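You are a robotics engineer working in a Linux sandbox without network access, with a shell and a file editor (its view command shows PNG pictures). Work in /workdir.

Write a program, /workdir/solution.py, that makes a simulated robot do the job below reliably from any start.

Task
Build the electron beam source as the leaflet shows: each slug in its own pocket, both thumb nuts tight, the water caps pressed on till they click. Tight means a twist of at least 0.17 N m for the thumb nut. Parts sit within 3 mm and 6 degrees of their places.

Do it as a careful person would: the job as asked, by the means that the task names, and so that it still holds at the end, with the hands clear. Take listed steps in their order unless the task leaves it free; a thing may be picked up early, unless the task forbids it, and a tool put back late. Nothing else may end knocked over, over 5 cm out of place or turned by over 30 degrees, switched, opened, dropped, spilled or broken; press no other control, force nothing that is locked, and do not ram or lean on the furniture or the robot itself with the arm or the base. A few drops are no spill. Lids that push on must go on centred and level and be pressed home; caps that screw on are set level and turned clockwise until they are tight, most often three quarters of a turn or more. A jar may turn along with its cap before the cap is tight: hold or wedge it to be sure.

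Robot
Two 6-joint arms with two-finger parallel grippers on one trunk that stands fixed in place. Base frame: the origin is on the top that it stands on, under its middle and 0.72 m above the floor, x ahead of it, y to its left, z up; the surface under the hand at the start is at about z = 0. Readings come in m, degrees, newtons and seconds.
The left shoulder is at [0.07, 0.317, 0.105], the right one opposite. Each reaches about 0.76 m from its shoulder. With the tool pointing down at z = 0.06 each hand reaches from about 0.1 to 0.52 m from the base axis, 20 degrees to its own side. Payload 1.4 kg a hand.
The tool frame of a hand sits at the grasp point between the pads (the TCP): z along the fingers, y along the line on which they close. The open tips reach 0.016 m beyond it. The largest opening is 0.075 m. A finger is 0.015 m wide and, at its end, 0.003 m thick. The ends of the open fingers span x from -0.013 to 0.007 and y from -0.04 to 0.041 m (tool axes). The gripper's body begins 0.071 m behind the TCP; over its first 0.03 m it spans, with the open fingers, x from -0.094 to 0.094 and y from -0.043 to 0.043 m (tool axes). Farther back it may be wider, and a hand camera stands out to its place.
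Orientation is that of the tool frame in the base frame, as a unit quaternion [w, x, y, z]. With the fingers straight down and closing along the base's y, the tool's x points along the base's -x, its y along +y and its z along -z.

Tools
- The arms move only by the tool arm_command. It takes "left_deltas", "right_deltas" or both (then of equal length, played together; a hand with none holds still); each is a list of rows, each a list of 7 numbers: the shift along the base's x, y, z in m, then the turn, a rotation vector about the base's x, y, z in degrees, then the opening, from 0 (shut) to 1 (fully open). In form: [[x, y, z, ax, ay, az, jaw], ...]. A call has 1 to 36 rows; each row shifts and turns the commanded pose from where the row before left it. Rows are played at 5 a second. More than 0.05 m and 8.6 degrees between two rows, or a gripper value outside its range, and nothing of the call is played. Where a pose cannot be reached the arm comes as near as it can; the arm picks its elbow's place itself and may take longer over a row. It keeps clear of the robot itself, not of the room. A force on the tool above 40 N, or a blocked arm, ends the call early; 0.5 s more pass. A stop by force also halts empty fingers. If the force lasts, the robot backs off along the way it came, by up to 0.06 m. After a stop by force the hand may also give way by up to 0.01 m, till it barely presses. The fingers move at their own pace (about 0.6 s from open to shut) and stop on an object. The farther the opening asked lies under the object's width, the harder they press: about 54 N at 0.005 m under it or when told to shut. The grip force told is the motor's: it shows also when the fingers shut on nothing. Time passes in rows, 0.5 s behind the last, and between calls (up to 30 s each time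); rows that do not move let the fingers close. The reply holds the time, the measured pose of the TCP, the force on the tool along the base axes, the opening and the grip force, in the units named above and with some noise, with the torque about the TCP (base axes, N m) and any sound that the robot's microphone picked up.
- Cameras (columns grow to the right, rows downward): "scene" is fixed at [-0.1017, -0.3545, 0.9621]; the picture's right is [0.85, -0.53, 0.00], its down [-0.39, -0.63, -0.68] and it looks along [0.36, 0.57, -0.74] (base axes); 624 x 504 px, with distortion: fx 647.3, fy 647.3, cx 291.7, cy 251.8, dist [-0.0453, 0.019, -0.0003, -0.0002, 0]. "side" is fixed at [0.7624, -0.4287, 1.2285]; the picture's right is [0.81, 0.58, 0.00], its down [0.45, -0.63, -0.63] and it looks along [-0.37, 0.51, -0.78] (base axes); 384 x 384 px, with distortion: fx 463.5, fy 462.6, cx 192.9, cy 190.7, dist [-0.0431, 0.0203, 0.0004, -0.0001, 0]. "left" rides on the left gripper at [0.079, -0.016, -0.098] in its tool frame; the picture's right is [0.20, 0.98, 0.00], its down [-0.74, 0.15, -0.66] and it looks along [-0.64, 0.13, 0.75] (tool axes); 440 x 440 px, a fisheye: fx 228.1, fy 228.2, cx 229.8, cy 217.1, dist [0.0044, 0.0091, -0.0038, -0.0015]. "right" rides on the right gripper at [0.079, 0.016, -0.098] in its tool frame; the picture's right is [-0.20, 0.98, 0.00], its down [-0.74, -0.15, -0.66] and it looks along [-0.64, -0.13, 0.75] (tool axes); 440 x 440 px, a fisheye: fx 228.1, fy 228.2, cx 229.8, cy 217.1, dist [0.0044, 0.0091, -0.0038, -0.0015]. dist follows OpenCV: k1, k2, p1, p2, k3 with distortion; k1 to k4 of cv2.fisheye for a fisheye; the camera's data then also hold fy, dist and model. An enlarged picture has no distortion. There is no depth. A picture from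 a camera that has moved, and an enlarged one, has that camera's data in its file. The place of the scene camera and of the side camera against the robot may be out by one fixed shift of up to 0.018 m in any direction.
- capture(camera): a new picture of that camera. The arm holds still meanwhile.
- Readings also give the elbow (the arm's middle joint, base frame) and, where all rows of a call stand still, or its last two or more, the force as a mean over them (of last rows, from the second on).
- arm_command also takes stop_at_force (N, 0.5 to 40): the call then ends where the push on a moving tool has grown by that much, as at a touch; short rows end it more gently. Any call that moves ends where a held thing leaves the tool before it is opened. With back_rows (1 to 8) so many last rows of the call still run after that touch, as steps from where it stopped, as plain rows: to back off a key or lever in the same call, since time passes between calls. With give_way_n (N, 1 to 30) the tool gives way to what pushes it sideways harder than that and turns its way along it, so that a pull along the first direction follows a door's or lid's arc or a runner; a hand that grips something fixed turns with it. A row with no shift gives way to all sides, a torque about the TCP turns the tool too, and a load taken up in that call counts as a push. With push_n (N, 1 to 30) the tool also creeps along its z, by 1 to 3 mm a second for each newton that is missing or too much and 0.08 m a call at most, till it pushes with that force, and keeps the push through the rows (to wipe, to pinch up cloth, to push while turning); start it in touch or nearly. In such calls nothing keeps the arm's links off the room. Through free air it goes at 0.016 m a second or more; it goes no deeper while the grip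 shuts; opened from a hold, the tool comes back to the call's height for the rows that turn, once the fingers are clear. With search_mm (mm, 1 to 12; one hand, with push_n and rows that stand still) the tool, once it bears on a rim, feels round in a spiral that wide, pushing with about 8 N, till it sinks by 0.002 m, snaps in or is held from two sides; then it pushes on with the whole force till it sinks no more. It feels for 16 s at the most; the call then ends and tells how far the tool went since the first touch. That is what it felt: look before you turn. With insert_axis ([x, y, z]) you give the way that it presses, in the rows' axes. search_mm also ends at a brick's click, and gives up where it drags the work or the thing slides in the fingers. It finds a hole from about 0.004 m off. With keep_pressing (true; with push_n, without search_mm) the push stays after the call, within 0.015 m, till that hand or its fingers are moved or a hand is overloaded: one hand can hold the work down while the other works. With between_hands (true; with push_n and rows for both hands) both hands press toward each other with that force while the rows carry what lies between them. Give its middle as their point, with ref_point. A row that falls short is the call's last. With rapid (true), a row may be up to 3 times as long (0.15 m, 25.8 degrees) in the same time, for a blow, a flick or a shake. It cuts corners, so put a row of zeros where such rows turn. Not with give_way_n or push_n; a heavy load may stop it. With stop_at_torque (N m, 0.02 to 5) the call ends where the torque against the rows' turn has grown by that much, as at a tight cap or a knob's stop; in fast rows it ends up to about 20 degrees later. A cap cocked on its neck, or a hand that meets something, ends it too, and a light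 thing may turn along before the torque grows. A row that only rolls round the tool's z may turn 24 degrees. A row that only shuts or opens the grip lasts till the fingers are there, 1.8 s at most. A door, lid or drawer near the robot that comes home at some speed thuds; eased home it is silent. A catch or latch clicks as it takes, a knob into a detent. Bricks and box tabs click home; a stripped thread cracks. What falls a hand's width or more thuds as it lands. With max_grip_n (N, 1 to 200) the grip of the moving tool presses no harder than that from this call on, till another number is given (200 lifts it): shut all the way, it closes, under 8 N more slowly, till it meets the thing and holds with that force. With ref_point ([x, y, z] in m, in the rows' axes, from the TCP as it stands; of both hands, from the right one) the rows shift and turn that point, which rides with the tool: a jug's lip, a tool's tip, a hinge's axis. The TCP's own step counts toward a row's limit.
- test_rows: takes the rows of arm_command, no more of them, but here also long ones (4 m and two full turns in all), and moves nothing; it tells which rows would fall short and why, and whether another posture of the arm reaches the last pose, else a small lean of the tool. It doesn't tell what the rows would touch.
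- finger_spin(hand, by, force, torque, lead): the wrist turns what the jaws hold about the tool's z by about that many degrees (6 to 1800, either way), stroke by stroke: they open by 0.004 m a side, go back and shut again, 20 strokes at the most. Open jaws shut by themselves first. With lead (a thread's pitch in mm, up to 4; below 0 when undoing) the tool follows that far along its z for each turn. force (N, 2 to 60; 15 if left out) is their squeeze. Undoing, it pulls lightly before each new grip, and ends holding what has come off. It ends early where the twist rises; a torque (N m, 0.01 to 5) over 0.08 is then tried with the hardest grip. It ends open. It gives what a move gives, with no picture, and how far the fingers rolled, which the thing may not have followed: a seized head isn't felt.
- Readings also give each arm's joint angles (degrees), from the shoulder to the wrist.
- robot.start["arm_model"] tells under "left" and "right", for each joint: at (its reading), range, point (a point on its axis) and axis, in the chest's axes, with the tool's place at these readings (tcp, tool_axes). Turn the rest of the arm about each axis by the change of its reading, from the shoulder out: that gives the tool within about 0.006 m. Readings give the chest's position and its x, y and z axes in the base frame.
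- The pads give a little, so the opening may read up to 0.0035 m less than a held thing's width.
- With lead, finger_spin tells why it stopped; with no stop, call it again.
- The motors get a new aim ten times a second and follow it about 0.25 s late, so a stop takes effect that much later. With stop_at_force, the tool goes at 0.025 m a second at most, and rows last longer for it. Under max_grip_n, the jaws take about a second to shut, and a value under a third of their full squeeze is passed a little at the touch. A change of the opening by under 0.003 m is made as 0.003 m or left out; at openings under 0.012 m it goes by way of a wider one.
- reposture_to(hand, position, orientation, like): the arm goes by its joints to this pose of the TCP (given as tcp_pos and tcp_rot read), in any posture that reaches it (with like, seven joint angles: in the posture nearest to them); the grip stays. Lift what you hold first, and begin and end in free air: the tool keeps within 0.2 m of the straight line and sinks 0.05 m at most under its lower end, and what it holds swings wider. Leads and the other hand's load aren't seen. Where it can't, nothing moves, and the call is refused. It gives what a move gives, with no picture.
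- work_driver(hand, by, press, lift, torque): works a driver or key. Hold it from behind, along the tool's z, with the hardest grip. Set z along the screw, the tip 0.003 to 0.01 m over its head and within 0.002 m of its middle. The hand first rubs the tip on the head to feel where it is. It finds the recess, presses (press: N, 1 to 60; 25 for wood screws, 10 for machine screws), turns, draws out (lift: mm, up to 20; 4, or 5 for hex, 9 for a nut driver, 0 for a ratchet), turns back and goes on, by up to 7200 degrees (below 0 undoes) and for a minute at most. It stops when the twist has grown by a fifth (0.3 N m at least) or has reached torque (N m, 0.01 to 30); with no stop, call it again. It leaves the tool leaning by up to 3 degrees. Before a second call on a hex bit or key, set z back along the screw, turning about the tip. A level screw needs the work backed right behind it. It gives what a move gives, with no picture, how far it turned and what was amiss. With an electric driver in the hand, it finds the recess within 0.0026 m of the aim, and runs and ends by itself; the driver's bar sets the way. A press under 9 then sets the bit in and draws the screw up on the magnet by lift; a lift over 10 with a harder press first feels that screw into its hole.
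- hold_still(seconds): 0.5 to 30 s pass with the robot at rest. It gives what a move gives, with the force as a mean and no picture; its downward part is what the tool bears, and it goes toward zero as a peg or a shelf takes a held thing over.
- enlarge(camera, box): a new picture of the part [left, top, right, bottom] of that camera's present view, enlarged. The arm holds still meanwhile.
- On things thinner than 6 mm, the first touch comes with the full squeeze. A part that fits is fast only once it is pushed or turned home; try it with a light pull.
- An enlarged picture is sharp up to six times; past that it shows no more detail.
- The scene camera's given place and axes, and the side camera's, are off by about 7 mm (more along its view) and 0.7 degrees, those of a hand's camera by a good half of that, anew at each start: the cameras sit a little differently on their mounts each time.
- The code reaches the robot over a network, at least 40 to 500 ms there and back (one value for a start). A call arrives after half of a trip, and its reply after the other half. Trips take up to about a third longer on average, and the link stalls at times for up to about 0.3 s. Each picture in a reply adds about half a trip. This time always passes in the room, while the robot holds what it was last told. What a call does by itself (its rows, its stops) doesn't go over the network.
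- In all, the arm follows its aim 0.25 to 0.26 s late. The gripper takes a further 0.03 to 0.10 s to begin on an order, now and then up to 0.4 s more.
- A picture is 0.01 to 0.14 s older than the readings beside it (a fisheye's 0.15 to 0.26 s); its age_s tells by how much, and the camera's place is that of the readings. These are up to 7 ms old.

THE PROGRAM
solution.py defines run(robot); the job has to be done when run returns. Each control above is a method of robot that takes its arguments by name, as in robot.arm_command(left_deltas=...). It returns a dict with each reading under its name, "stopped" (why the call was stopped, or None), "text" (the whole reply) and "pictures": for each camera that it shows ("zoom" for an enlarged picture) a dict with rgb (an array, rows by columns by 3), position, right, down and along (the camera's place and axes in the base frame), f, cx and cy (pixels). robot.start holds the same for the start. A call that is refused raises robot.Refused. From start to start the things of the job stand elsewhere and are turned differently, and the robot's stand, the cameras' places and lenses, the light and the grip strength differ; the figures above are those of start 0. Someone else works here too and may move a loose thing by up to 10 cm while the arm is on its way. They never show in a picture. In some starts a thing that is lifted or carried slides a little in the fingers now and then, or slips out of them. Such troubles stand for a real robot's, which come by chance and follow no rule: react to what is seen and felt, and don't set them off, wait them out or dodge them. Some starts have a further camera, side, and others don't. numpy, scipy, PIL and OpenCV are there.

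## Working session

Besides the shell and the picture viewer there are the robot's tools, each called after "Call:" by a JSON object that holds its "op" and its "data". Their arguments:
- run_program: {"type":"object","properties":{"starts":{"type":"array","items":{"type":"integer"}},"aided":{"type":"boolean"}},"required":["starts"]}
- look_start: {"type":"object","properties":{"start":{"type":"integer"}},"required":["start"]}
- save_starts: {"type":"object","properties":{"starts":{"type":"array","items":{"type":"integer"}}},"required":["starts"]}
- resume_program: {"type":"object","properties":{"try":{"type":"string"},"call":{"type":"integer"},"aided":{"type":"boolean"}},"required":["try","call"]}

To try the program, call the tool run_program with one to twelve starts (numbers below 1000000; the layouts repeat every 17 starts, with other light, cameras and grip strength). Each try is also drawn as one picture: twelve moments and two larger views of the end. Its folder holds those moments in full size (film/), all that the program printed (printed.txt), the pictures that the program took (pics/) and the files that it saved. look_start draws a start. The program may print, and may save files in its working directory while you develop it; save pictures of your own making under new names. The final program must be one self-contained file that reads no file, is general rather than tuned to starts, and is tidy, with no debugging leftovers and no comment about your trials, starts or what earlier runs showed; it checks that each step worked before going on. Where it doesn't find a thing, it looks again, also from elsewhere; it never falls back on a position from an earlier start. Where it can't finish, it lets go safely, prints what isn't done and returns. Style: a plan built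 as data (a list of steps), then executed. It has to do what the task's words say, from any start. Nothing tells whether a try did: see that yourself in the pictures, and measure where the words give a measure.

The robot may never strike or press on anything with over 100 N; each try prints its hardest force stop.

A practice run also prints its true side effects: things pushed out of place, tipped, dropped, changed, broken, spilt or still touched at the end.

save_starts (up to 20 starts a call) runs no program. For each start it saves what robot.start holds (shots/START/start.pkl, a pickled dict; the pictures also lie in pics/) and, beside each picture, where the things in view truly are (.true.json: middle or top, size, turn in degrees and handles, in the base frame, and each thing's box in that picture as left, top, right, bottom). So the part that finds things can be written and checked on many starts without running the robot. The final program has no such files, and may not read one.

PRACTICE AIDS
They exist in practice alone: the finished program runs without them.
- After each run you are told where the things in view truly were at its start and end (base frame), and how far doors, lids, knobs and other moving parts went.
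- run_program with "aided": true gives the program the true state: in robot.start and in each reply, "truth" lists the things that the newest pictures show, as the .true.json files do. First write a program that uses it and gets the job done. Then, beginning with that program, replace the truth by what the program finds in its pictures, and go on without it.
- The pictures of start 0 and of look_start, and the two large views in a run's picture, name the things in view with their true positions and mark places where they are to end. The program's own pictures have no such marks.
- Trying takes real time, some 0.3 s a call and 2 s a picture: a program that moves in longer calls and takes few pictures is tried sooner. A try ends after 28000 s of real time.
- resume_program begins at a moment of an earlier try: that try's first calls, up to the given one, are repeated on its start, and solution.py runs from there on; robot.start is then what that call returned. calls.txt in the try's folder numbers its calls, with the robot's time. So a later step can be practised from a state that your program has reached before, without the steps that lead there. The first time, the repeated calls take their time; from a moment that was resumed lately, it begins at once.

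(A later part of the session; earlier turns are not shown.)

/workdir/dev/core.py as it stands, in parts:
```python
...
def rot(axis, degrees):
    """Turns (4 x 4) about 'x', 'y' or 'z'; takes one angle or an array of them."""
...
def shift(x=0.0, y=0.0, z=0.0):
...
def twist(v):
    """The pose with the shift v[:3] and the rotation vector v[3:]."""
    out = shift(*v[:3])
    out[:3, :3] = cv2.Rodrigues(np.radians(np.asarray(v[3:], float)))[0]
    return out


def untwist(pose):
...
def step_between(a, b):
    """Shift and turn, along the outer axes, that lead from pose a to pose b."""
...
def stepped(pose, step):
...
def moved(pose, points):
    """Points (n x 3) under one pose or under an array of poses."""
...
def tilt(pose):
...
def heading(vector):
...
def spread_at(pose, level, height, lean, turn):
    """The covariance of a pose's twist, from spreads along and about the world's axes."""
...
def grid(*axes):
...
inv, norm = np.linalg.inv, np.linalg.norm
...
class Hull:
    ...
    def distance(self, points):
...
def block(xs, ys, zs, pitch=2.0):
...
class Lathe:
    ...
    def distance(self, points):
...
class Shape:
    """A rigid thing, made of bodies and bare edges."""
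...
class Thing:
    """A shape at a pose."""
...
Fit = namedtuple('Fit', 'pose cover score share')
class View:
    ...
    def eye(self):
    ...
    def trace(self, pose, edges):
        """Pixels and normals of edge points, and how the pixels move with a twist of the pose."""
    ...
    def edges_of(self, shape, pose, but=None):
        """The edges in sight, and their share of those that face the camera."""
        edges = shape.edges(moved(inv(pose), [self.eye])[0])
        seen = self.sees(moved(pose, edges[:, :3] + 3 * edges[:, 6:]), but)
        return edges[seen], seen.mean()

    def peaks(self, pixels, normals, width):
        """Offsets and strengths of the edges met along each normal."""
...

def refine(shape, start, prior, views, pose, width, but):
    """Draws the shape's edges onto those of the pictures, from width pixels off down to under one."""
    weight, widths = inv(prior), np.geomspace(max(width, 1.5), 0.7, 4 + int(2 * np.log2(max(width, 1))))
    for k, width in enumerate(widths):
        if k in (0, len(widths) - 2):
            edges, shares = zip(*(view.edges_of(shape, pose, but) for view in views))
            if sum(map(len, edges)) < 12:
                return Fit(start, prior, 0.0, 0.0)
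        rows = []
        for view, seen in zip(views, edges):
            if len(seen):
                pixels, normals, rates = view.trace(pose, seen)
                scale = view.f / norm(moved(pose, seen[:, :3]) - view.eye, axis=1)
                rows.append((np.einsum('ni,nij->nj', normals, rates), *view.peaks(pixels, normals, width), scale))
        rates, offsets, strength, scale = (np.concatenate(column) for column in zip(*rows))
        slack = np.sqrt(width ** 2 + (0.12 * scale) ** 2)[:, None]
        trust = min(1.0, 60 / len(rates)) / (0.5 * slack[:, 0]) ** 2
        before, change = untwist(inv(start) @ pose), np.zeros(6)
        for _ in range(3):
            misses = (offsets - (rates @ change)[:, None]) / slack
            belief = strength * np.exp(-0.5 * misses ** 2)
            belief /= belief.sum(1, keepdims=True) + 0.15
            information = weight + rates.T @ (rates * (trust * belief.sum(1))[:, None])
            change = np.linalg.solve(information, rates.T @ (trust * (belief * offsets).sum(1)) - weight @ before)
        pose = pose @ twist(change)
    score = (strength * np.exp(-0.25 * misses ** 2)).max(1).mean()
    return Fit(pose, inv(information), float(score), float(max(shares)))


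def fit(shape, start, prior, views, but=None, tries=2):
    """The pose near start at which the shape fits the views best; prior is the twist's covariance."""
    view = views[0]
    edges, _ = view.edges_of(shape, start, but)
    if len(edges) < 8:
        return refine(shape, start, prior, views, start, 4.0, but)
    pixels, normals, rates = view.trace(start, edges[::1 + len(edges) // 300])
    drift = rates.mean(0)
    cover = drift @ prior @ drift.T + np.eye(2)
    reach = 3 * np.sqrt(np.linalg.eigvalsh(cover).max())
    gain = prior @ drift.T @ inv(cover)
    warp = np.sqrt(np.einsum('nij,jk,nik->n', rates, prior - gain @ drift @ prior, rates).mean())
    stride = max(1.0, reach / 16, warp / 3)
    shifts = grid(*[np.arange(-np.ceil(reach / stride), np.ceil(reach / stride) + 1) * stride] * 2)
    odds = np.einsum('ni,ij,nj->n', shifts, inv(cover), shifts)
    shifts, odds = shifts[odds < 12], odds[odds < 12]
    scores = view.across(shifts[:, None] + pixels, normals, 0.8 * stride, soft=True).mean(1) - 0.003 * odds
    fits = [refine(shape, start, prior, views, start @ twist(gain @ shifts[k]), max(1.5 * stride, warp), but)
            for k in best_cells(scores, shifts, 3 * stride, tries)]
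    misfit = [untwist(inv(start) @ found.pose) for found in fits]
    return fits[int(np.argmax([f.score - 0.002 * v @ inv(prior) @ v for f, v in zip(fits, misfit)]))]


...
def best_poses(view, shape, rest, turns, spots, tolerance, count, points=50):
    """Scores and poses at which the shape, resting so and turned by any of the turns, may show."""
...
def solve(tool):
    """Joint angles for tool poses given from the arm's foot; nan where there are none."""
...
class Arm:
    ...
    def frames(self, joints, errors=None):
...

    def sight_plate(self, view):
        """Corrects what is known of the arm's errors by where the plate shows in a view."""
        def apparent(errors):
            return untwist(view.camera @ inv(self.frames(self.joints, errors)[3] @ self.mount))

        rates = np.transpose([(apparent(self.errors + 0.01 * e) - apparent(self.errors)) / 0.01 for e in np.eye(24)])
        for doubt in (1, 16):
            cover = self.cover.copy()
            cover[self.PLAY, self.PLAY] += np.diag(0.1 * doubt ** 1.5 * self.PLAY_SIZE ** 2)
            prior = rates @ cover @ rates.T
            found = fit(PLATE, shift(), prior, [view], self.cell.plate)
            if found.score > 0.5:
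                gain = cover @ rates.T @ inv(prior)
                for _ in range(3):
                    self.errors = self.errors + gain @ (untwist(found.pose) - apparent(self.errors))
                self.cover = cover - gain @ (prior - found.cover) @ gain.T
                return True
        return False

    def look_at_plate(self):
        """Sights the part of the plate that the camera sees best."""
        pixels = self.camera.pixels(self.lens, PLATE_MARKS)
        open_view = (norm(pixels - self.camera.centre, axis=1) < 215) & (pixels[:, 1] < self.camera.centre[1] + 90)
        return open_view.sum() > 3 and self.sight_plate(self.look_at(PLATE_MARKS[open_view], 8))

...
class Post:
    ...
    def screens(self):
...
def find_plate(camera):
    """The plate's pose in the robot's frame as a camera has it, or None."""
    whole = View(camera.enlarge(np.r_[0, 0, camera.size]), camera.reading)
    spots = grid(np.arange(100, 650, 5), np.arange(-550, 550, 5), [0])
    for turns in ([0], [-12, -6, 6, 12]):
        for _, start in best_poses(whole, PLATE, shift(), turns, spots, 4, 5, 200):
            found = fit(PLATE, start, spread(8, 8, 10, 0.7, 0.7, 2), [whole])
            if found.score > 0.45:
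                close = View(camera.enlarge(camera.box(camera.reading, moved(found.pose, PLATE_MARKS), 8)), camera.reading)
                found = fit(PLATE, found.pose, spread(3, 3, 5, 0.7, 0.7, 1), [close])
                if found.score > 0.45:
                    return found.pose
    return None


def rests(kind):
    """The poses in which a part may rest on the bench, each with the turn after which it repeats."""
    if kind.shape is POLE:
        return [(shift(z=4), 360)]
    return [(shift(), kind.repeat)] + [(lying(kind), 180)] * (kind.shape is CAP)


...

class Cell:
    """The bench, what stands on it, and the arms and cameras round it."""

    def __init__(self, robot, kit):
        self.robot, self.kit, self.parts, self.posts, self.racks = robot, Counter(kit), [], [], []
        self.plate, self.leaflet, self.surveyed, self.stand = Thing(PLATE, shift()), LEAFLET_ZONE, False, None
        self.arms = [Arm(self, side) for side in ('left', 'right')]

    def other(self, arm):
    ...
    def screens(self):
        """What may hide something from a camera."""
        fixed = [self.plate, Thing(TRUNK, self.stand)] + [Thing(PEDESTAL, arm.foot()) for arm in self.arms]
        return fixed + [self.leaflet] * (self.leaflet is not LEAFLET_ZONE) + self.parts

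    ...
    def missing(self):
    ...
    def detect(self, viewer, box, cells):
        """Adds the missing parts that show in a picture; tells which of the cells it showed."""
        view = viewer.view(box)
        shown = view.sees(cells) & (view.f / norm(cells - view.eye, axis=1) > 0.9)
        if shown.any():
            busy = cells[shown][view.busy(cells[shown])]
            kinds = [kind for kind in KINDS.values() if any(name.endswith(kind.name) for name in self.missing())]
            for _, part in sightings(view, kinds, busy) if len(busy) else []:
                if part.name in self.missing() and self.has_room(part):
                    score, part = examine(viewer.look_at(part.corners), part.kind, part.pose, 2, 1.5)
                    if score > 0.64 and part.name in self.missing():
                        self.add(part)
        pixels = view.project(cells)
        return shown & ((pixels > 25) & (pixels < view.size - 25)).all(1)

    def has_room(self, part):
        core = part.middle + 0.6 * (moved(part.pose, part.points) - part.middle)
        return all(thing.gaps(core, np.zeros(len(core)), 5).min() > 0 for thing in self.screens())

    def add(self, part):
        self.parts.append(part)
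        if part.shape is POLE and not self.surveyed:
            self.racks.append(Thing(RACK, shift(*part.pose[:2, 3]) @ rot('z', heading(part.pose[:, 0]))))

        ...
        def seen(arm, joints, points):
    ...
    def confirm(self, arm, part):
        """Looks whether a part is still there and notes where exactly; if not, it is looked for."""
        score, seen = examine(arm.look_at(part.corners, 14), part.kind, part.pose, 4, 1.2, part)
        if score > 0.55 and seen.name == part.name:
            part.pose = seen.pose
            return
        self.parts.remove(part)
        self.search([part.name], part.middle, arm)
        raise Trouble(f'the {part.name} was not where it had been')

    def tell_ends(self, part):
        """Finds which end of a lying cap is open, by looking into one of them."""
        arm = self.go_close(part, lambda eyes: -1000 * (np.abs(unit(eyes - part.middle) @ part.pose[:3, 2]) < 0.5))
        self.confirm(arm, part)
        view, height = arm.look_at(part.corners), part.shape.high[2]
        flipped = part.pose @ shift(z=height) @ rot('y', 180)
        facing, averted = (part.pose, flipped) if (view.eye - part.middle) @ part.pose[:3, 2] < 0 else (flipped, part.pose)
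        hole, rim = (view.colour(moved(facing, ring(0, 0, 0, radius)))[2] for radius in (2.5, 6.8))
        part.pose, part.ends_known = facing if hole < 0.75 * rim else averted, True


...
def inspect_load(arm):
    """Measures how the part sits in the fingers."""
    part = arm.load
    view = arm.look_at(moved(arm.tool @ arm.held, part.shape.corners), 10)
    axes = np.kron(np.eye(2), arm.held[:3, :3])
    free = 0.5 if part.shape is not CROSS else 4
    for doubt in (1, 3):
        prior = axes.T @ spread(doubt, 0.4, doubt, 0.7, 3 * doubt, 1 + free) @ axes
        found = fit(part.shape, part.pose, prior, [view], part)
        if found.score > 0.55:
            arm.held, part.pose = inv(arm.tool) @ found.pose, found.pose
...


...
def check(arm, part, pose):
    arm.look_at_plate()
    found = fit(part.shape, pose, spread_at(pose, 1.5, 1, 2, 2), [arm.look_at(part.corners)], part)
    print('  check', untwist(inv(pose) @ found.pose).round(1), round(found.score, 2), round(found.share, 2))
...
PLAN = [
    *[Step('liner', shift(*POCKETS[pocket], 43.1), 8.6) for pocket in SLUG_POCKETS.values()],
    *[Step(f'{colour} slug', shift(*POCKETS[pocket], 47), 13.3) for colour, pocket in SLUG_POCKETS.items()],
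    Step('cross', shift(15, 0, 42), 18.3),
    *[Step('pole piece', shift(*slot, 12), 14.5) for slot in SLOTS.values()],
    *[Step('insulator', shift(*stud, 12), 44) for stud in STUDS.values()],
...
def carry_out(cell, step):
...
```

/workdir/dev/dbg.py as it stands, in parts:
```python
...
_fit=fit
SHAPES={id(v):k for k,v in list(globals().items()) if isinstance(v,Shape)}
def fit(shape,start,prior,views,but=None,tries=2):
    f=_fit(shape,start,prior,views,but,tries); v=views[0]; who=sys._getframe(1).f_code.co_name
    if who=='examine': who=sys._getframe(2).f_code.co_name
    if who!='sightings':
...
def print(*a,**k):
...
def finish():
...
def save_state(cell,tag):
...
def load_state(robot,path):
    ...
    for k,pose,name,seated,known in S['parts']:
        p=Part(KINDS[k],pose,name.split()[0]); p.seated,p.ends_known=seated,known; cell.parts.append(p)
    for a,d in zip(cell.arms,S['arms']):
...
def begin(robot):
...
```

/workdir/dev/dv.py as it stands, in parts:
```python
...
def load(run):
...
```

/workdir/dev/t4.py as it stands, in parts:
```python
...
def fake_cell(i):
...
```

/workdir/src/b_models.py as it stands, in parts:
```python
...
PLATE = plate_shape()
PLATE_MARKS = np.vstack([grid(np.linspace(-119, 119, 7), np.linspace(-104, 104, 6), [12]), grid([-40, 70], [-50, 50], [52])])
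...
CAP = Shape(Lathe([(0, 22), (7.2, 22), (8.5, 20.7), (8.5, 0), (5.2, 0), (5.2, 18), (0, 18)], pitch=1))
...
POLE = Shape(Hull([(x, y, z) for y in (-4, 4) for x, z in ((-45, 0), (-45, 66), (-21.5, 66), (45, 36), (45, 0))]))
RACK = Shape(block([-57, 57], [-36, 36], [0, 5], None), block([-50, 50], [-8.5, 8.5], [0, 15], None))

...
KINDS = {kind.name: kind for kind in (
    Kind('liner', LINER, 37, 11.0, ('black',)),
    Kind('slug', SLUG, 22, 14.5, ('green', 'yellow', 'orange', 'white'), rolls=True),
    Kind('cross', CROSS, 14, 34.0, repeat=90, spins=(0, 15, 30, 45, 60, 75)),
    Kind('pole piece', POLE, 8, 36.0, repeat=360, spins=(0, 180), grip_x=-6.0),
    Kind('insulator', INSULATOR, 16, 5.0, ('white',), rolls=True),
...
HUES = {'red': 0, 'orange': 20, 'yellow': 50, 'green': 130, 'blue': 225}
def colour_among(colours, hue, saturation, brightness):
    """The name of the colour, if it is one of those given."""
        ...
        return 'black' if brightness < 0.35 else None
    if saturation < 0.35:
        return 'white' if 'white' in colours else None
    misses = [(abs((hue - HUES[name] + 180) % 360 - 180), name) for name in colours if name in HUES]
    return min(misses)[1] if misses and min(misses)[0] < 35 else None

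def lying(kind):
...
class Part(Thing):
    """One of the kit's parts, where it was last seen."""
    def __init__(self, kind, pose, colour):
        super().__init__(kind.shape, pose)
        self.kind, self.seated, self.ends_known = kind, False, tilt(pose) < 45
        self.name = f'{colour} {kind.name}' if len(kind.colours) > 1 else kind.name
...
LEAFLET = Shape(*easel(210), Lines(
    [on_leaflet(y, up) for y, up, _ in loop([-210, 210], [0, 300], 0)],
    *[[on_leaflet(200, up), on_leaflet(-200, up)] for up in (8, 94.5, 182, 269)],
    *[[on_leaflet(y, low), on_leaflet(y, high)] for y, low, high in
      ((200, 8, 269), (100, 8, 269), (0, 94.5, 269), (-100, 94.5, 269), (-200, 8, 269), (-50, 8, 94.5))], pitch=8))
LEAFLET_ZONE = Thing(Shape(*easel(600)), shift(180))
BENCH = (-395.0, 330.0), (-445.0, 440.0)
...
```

View /workdir/pics/a.png

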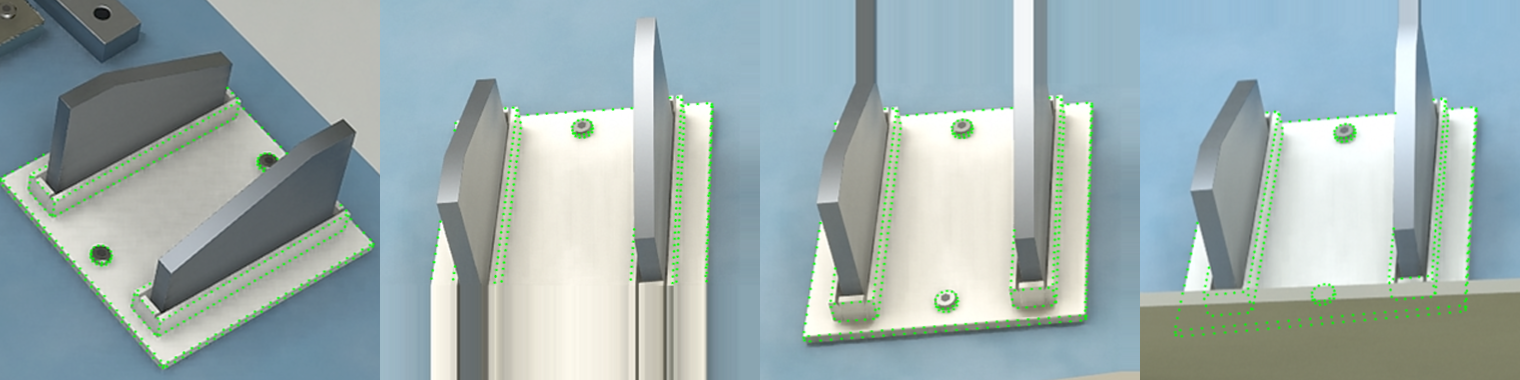

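```bash
cd /workdir; python - <<'E'
p='src/c_vision.py'; s=open(p).read()
a=s.index("def refine("); b=s.index("def fit(")
s=s[:a]+'''def refine(shape, start, prior, view, pose, width, but):
    """Draws the shape's edges onto those of the picture, from width pixels off down to under one.

    Blur makes things look a little larger or smaller than they are, so the size is fitted too.
    """
    scale = view.f / norm(Thing(shape, pose).middle - view.eye)
    weight, state = np.zeros((7, 7)), np.zeros(7)
    weight[:6, :6], weight[6, 6] = inv(prior), (shape.high[:2].max() / (0.03 + 0.25 / scale)) ** 2
    widths = np.geomspace(max(width, 1.5), 0.7, 4 + int(2 * np.log2(max(width, 1))))
    for k, width in enumerate(widths):
        if k in (0, len(widths) - 2):
            edges, share = view.edges_of(shape, pose, but)
            if len(edges) < 12:
                return Fit(start, prior, 0.0, 0.0)
        pixels, normals, rates = view.trace(pose, edges)
        rates = np.einsum('ni,nij->nj', normals, rates)
        rates = np.c_[rates, (rates[:, :3] * (edges[:, :3] - shape.middle)).sum(1)]
        offsets, strength = view.peaks(pixels, normals, width)
        slack = np.hypot(width, 0.12 * view.f / norm(moved(pose, edges[:, :3]) - view.eye, axis=1))[:, None]
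        trust = min(1.0, 60 / len(rates)) / (0.5 * slack[:, 0]) ** 2
        before, state[:6] = np.r_[untwist(inv(start) @ pose), 0], 0
        for _ in range(3):
            misses = (offsets - (rates @ state)[:, None]) / slack
            belief = strength * np.exp(-0.5 * misses ** 2)
            belief /= belief.sum(1, keepdims=True) + 0.15
            information = weight + rates.T @ (rates * (trust * belief.sum(1))[:, None])
            state = np.linalg.solve(information, rates.T @ (trust * (belief * offsets).sum(1)) - weight @ before)
        pose = pose @ twist(state)
    score = (strength * np.exp(-0.25 * misses ** 2)).max(1).mean()
    return Fit(pose, inv(information)[:6, :6], float(score), float(share))


'''+s[b:]
s=s.replace('''def fit(shape, start, prior, views, but=None, tries=2):
    """The pose near start at which the shape fits the views best; prior is the twist's covariance."""
    view = views[0]
''','''def fit(shape, start, prior, view, but=None, tries=2):
    """The pose near start at which the shape fits the view best; prior is the twist's covariance."""
''')
s=s.replace("return refine(shape, start, prior, views, start, 4.0, but)","return Fit(start, prior, 0.0, 0.0)")
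s=s.replace("refine(shape, start, prior, views,","refine(shape, start, prior, view,")
s=s.replace("return edges[seen], seen.mean()","return edges[seen], seen.sum() / max(len(seen), 1)")
open(p,'w').write(s)
p='src/a_geometry.py'; s=open(p).read()
s=s.replace("np.asarray(v[3:], float)","np.asarray(v[3:6], float)")
open(p,'w').write(s)

p='src/d_arm.py'; s=open(p).read()
a=s.index("    def sight_plate("); b=s.index("    def look_at_plate")
s=s[:a]+'''    def sight(self, view, thing, loose, least):
        """Fits a thing to a view, and corrects by it what is known of the arm's errors.

        loose is the covariance of the thing's own pose. The fit is given as the arm then has it.
        """
        def apparent(errors):
            return untwist(inv(thing.pose) @ view.camera @ inv(self.frames(self.joints, errors)[3] @ self.mount) @ thing.pose)

        rates = np.transpose([(apparent(self.errors + 0.01 * e) - apparent(self.errors)) / 0.01 for e in np.eye(24)])
        for doubt in (0.1, 6.0):
            cover = self.cover.copy()
            cover[self.PLAY, self.PLAY] += np.diag(doubt * self.PLAY_SIZE ** 2)
            own = rates @ cover @ rates.T
            found = fit(thing.shape, thing.pose, own + loose, view, thing)
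            if found.score > least:
                share = own @ inv(own + loose) @ untwist(inv(thing.pose) @ found.pose)
                for _ in range(3):
                    self.errors = self.errors + cover @ rates.T @ inv(own) @ (share - apparent(self.errors))
                gain = cover @ rates.T @ inv(own + loose)
                self.cover = cover - gain @ (own + loose - found.cover) @ gain.T
                break
        correction, view.camera = self.lens @ inv(view.camera), self.lens
        return found._replace(pose=correction @ found.pose)

'''+s[b:]
s=s.replace('''        return open_view.sum() > 3 and self.sight_plate(self.look_at(PLATE_MARKS[open_view], 8))''',
'''        if open_view.sum() < 4:
            return False
        return self.sight(self.look_at(PLATE_MARKS[open_view], 8), self.cell.plate, np.zeros((6, 6)), 0.48).score > 0.48''')
s=s.replace("[view]","view")
open(p,'w').write(s)

p='src/b_models.py'; s=open(p).read()
s=s.replace('''RACK = Shape(block([-57, 57], [-36, 36], [0, 5], None), block([-50, 50], [-8.5, 8.5], [0, 15], None))''',
'''RACK = Shape(block([-57, 57], [-36, 36], [-5, 0], None), block([-50, 50], [-8.4, 8.4], [-5, 10.5], None))
RACKED_POLE = Shape(POLE.pieces[0], RACK.pieces[1])''')
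s=s.replace('''    if saturation < 0.35:
        return 'white' if 'white' in colours else None
    misses = [(abs((hue - HUES[name] + 180) % 360 - 180), name) for name in colours if name in HUES]
    return min(misses)[1] if misses and min(misses)[0] < 35 else None''','''    if saturation < 0.33:
        return 'white' if 'white' in colours and brightness > 0.3 else None
    miss, name = min([(abs((hue - HUES[name] + 180) % 360 - 180), name) for name in colours if name in HUES], default=(180, None))
    return name if miss < 35 and (name != 'blue' or saturation > 0.5) else None''')
open(p,'w').write(s)

p='src/e_cell.py'; s=open(p).read()
s=s.replace("[whole])","whole)").replace("[close])","close)").replace("[view]","view")
a=s.index("def rests("); b=s.index("class Cell:")
s=s[:a]+'''def rests(kind, disturbed):
    """The poses in which a part may rest on the bench, each with the turn after which it repeats."""
    if kind.shape is POLE:
        return [(shift(z=5), 360)] + [(shift(), 360)] * disturbed
    return [(shift(), kind.repeat)] + [(lying(kind), 180)] * (kind.shape is CAP)


def in_rack(kind, pose):
    return kind.shape is POLE and abs(pose[2, 3] - 5) < 2.5 and tilt(pose) < 5


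def sightings(view, kinds, cells, disturbed):
    """Parts of these kinds that seem to rest in the cells, the likeliest first."""
    found = []
    for kind in kinds:
        size = norm(kind.shape.high[:2])
        pitch = 5.0 if size > 35 else 10 / 3
        spots = (cells[:, None] * [1, 1, 0] + grid(*[np.arange(pitch / 2 - 5, 5, pitch)] * 2, [0])).reshape(-1, 3)
        for rest, repeat in rests(kind, disturbed):
            turns = np.arange(0, repeat or 1, 7.5 if size > 35 else 20)
            shape = RACKED_POLE if in_rack(kind, rest) else kind.shape
            found += [examine(view, kind, start) for score, start in best_poses(view, shape, rest, turns, spots, pitch / 2.5, 4)
                      if score > 0.3]
    return sorted((pair for pair in found if pair[0] > 0.55), key=lambda pair: -pair[0])


def examine(view, kind, start):
    """How well a part of this kind fits near a resting pose, and that part."""
    shape = RACKED_POLE if in_rack(kind, start) else kind.shape
    found = fit(shape, start, spread_at(start, 3, 0.5, 0.5, 8), view)
    colour = colour_of(view, kind, found.pose)
    if found.share < 0.4 or (kind.colours and not colour):
        return 0.0, None
    pose = stepped(start, step_between(start, found.pose) * [1, 1, 0, 0, 0, 1])
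    return found.score - 0.1 * (1 - found.share), Part(kind, pose, colour)


def colour_of(view, kind, pose, but=None):
    middle, edges = Thing(kind.shape, pose).middle, view.edges_of(kind.shape, pose, but)[0]
    points = middle + 0.7 * (moved(pose, edges[:, :3]) - middle)
    return colour_among(kind.colours, *view.colour(points)) if len(points) else None


'''+s[b:]
s=s.replace("sightings(view, kinds, busy)","sightings(view, kinds, busy, self.surveyed)")
s=s.replace("part.kind, part.pose, 2, 1.5)","part.kind, part.pose)")
s=s.replace('''        if part.shape is POLE and not self.surveyed:
            self.racks.append(Thing(RACK, shift(*part.pose[:2, 3]) @ rot('z', heading(part.pose[:, 0]))))''','''        if in_rack(part.kind, part.pose):
            self.racks.append(Thing(RACK, part.pose))''')
s=s.replace("for thing in self.screens())\n\n    def add","for thing in self.screens() if thing not in self.racks)\n\n    def add")
s=s.replace("return fixed + [self.leaflet] * (self.leaflet is not LEAFLET_ZONE) + self.parts","return fixed + [self.leaflet] * (self.leaflet is not LEAFLET_ZONE) + self.racks + self.parts")
s=s.replace('''        score, seen = examine(arm.look_at(part.corners, 14), part.kind, part.pose, 4, 1.2, part)
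        if score > 0.55 and seen.name == part.name:
            part.pose = seen.pose
            return
''','''        view = arm.look_at(part.corners, 14)
        found = arm.sight(view, part, spread_at(part.pose, 4, 0.25, 0.3, 6), 0.6)
        if found.score > 0.55 and found.share > 0.3 and (not part.colour or colour_of(view, part.kind, found.pose, part) == part.colour):
            part.pose = found.pose
            return
''')
open(p,'w').write(s)
p='src/b_models.py'; s=open(p).read()
s=s.replace("self.kind, self.seated, self.ends_known = kind, False, tilt(pose) < 45","self.kind, self.colour, self.seated, self.ends_known = kind, colour, False, tilt(pose) < 45")
open(p,'w').write(s)
p='src/g_skills.py'; s=open(p).read()
s=s.replace("prior, [view], part)","prior, view, part)").replace("[arm.look_at(part.corners)]","arm.look_at(part.corners)")
open(p,'w').write(s)
p='dev/dbg.py'; s=open(p).read()
s=s.replace("def fit(shape,start,prior,views,but=None,tries=2):\n    f=_fit(shape,start,prior,views,but,tries); v=views[0];","def fit(shape,start,prior,v,but=None,tries=2):\n    f=_fit(shape,start,prior,v,but,tries);")
s=s.replace("if who=='examine': who=sys._getframe(2).f_code.co_name","if who in('examine','sight'): who=sys._getframe(2).f_code.co_name")
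s=s.replace("p=Part(KINDS[k],pose,name.split()[0])","p=Part(KINDS[k],pose,name.split()[0] if len(KINDS[k].colours)>1 else (KINDS[k].colours or [None])[0])")
open(p,'w').write(s)
E
cat > dev/x2.py <<'E'
def run(robot):
    try:
        cell=begin(robot)
        for k in range(11,14): save_state(cell,k); carry_out(cell,PLAN[k])
        save_state(cell,14)
    except Trouble as e: print('gave up',e)
    finally: finish()
E
cd dev; python mk.py dbg.py x2.py; cat > t7.py <<'E'
from t4 import *
import core
for r,i in (('008_start1',1),('008_start5',5),('008_start0',0),('008_start11',11)):
    c=fake_cell(i); c.parts=[]; c.racks=[]; c.surveyed=False; V,T,O=load(r); tiles=[v for v in V if v.tag=='tile']; t=time.time(); c.leaflet=Thing(LEAFLET,{1:shift(224,-42)@rot('z',3.4),5:shift(230,-114)@rot('z',-3.4),0:shift(202,93)@rot('z',3),11:shift(216,23)@rot('z',4)}[i])
    for v in tiles: v.camera=shift(z=2)@v.camera
    cells = grid(np.arange(*BENCH[0], 10), np.arange(*BENCH[1], 10), [8]); cells=cells[PLATE.distance(cells)>3]
    class F:
        def view(s,b): s.v=tiles[b]; s.v.screens=s.v.screens[:2]+c.screens(); return s.v
        def look_at(s,p): return s.v
    for k in range(len(tiles)): c.detect(F(),k,cells)
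    print(dict(c.missing()),round(time.time()-t),[(p.name,round(min(norm(t['p']-p.middle) for t in T),1) if 'cap' not in p.name else p.middle.round()) for p in c.parts])
E
python t7.py | sed 's/np.float64//g'
```

```text
{} 11 [('insulator', (1.1)), ('red cap', array([-112., -321.,    8.])), ('pole piece', (173.2)), ('nut', (1.0)), ('emitter', (0.6)), ('liner', (0.7)), ('nut', (1.0)), ('white slug', (1.3)), ('pole piece', (29.7)), ('insulator', (0.8)), ('liner', (0.8)), ('cross', (0.2)), ('liner', (0.8)), ('yellow slug', (0.7)), ('orange slug', (0.8)), ('liner', (0.4)), ('green slug', (1.3)), ('blue cap', array([ 37., 289.,   8.]))]
{'pole piece': 1} 11 [('nut', (1.2)), ('nut', (0.7)), ('emitter', (1.1)), ('insulator', (0.1)), ('red cap', array([-160.,   -5.,    8.])), ('orange slug', (0.9)), ('insulator', (1.0)), ('pole piece', (35.4)), ('liner', (0.5)), ('liner', (1.1)), ('liner', (0.9)), ('yellow slug', (1.1)), ('white slug', (0.7)), ('cross', (0.8)), ('liner', (0.4)), ('green slug', (1.0)), ('blue cap', array([-96., 334.,   8.]))]
{'liner': 2, 'blue cap': 1} 10 [('yellow slug', (0.8)), ('liner', (1.1)), ('orange slug', (1.5)), ('green slug', (0.9)), ('white slug', (1.1)), ('cross', (1.4)), ('liner', (0.8)), ('red cap', array([-137., -216.,    8.])), ('nut', (0.7)), ('emitter', (0.3)), ('pole piece', (0.6)), ('pole piece', (0.6)), ('insulator', (1.2)), ('insulator', (0.7)), ('nut', (0.7))]
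{'insulator': 2} 8 [('liner', (1.0)), ('yellow slug', (0.8)), ('orange slug', (1.2)), ('white slug', (3.5)), ('liner', (0.5)), ('liner', (0.4)), ('green slug', (0.6)), ('cross', (1.2)), ('blue cap', array([-97., 156.,   8.])), ('liner', (0.8)), ('nut', (0.6)), ('pole piece', (0.5)), ('pole piece', (0.3)), ('nut', (0.8)), ('emitter', (0.3)), ('red cap', array([ -55., -298.,    8.]))]
```

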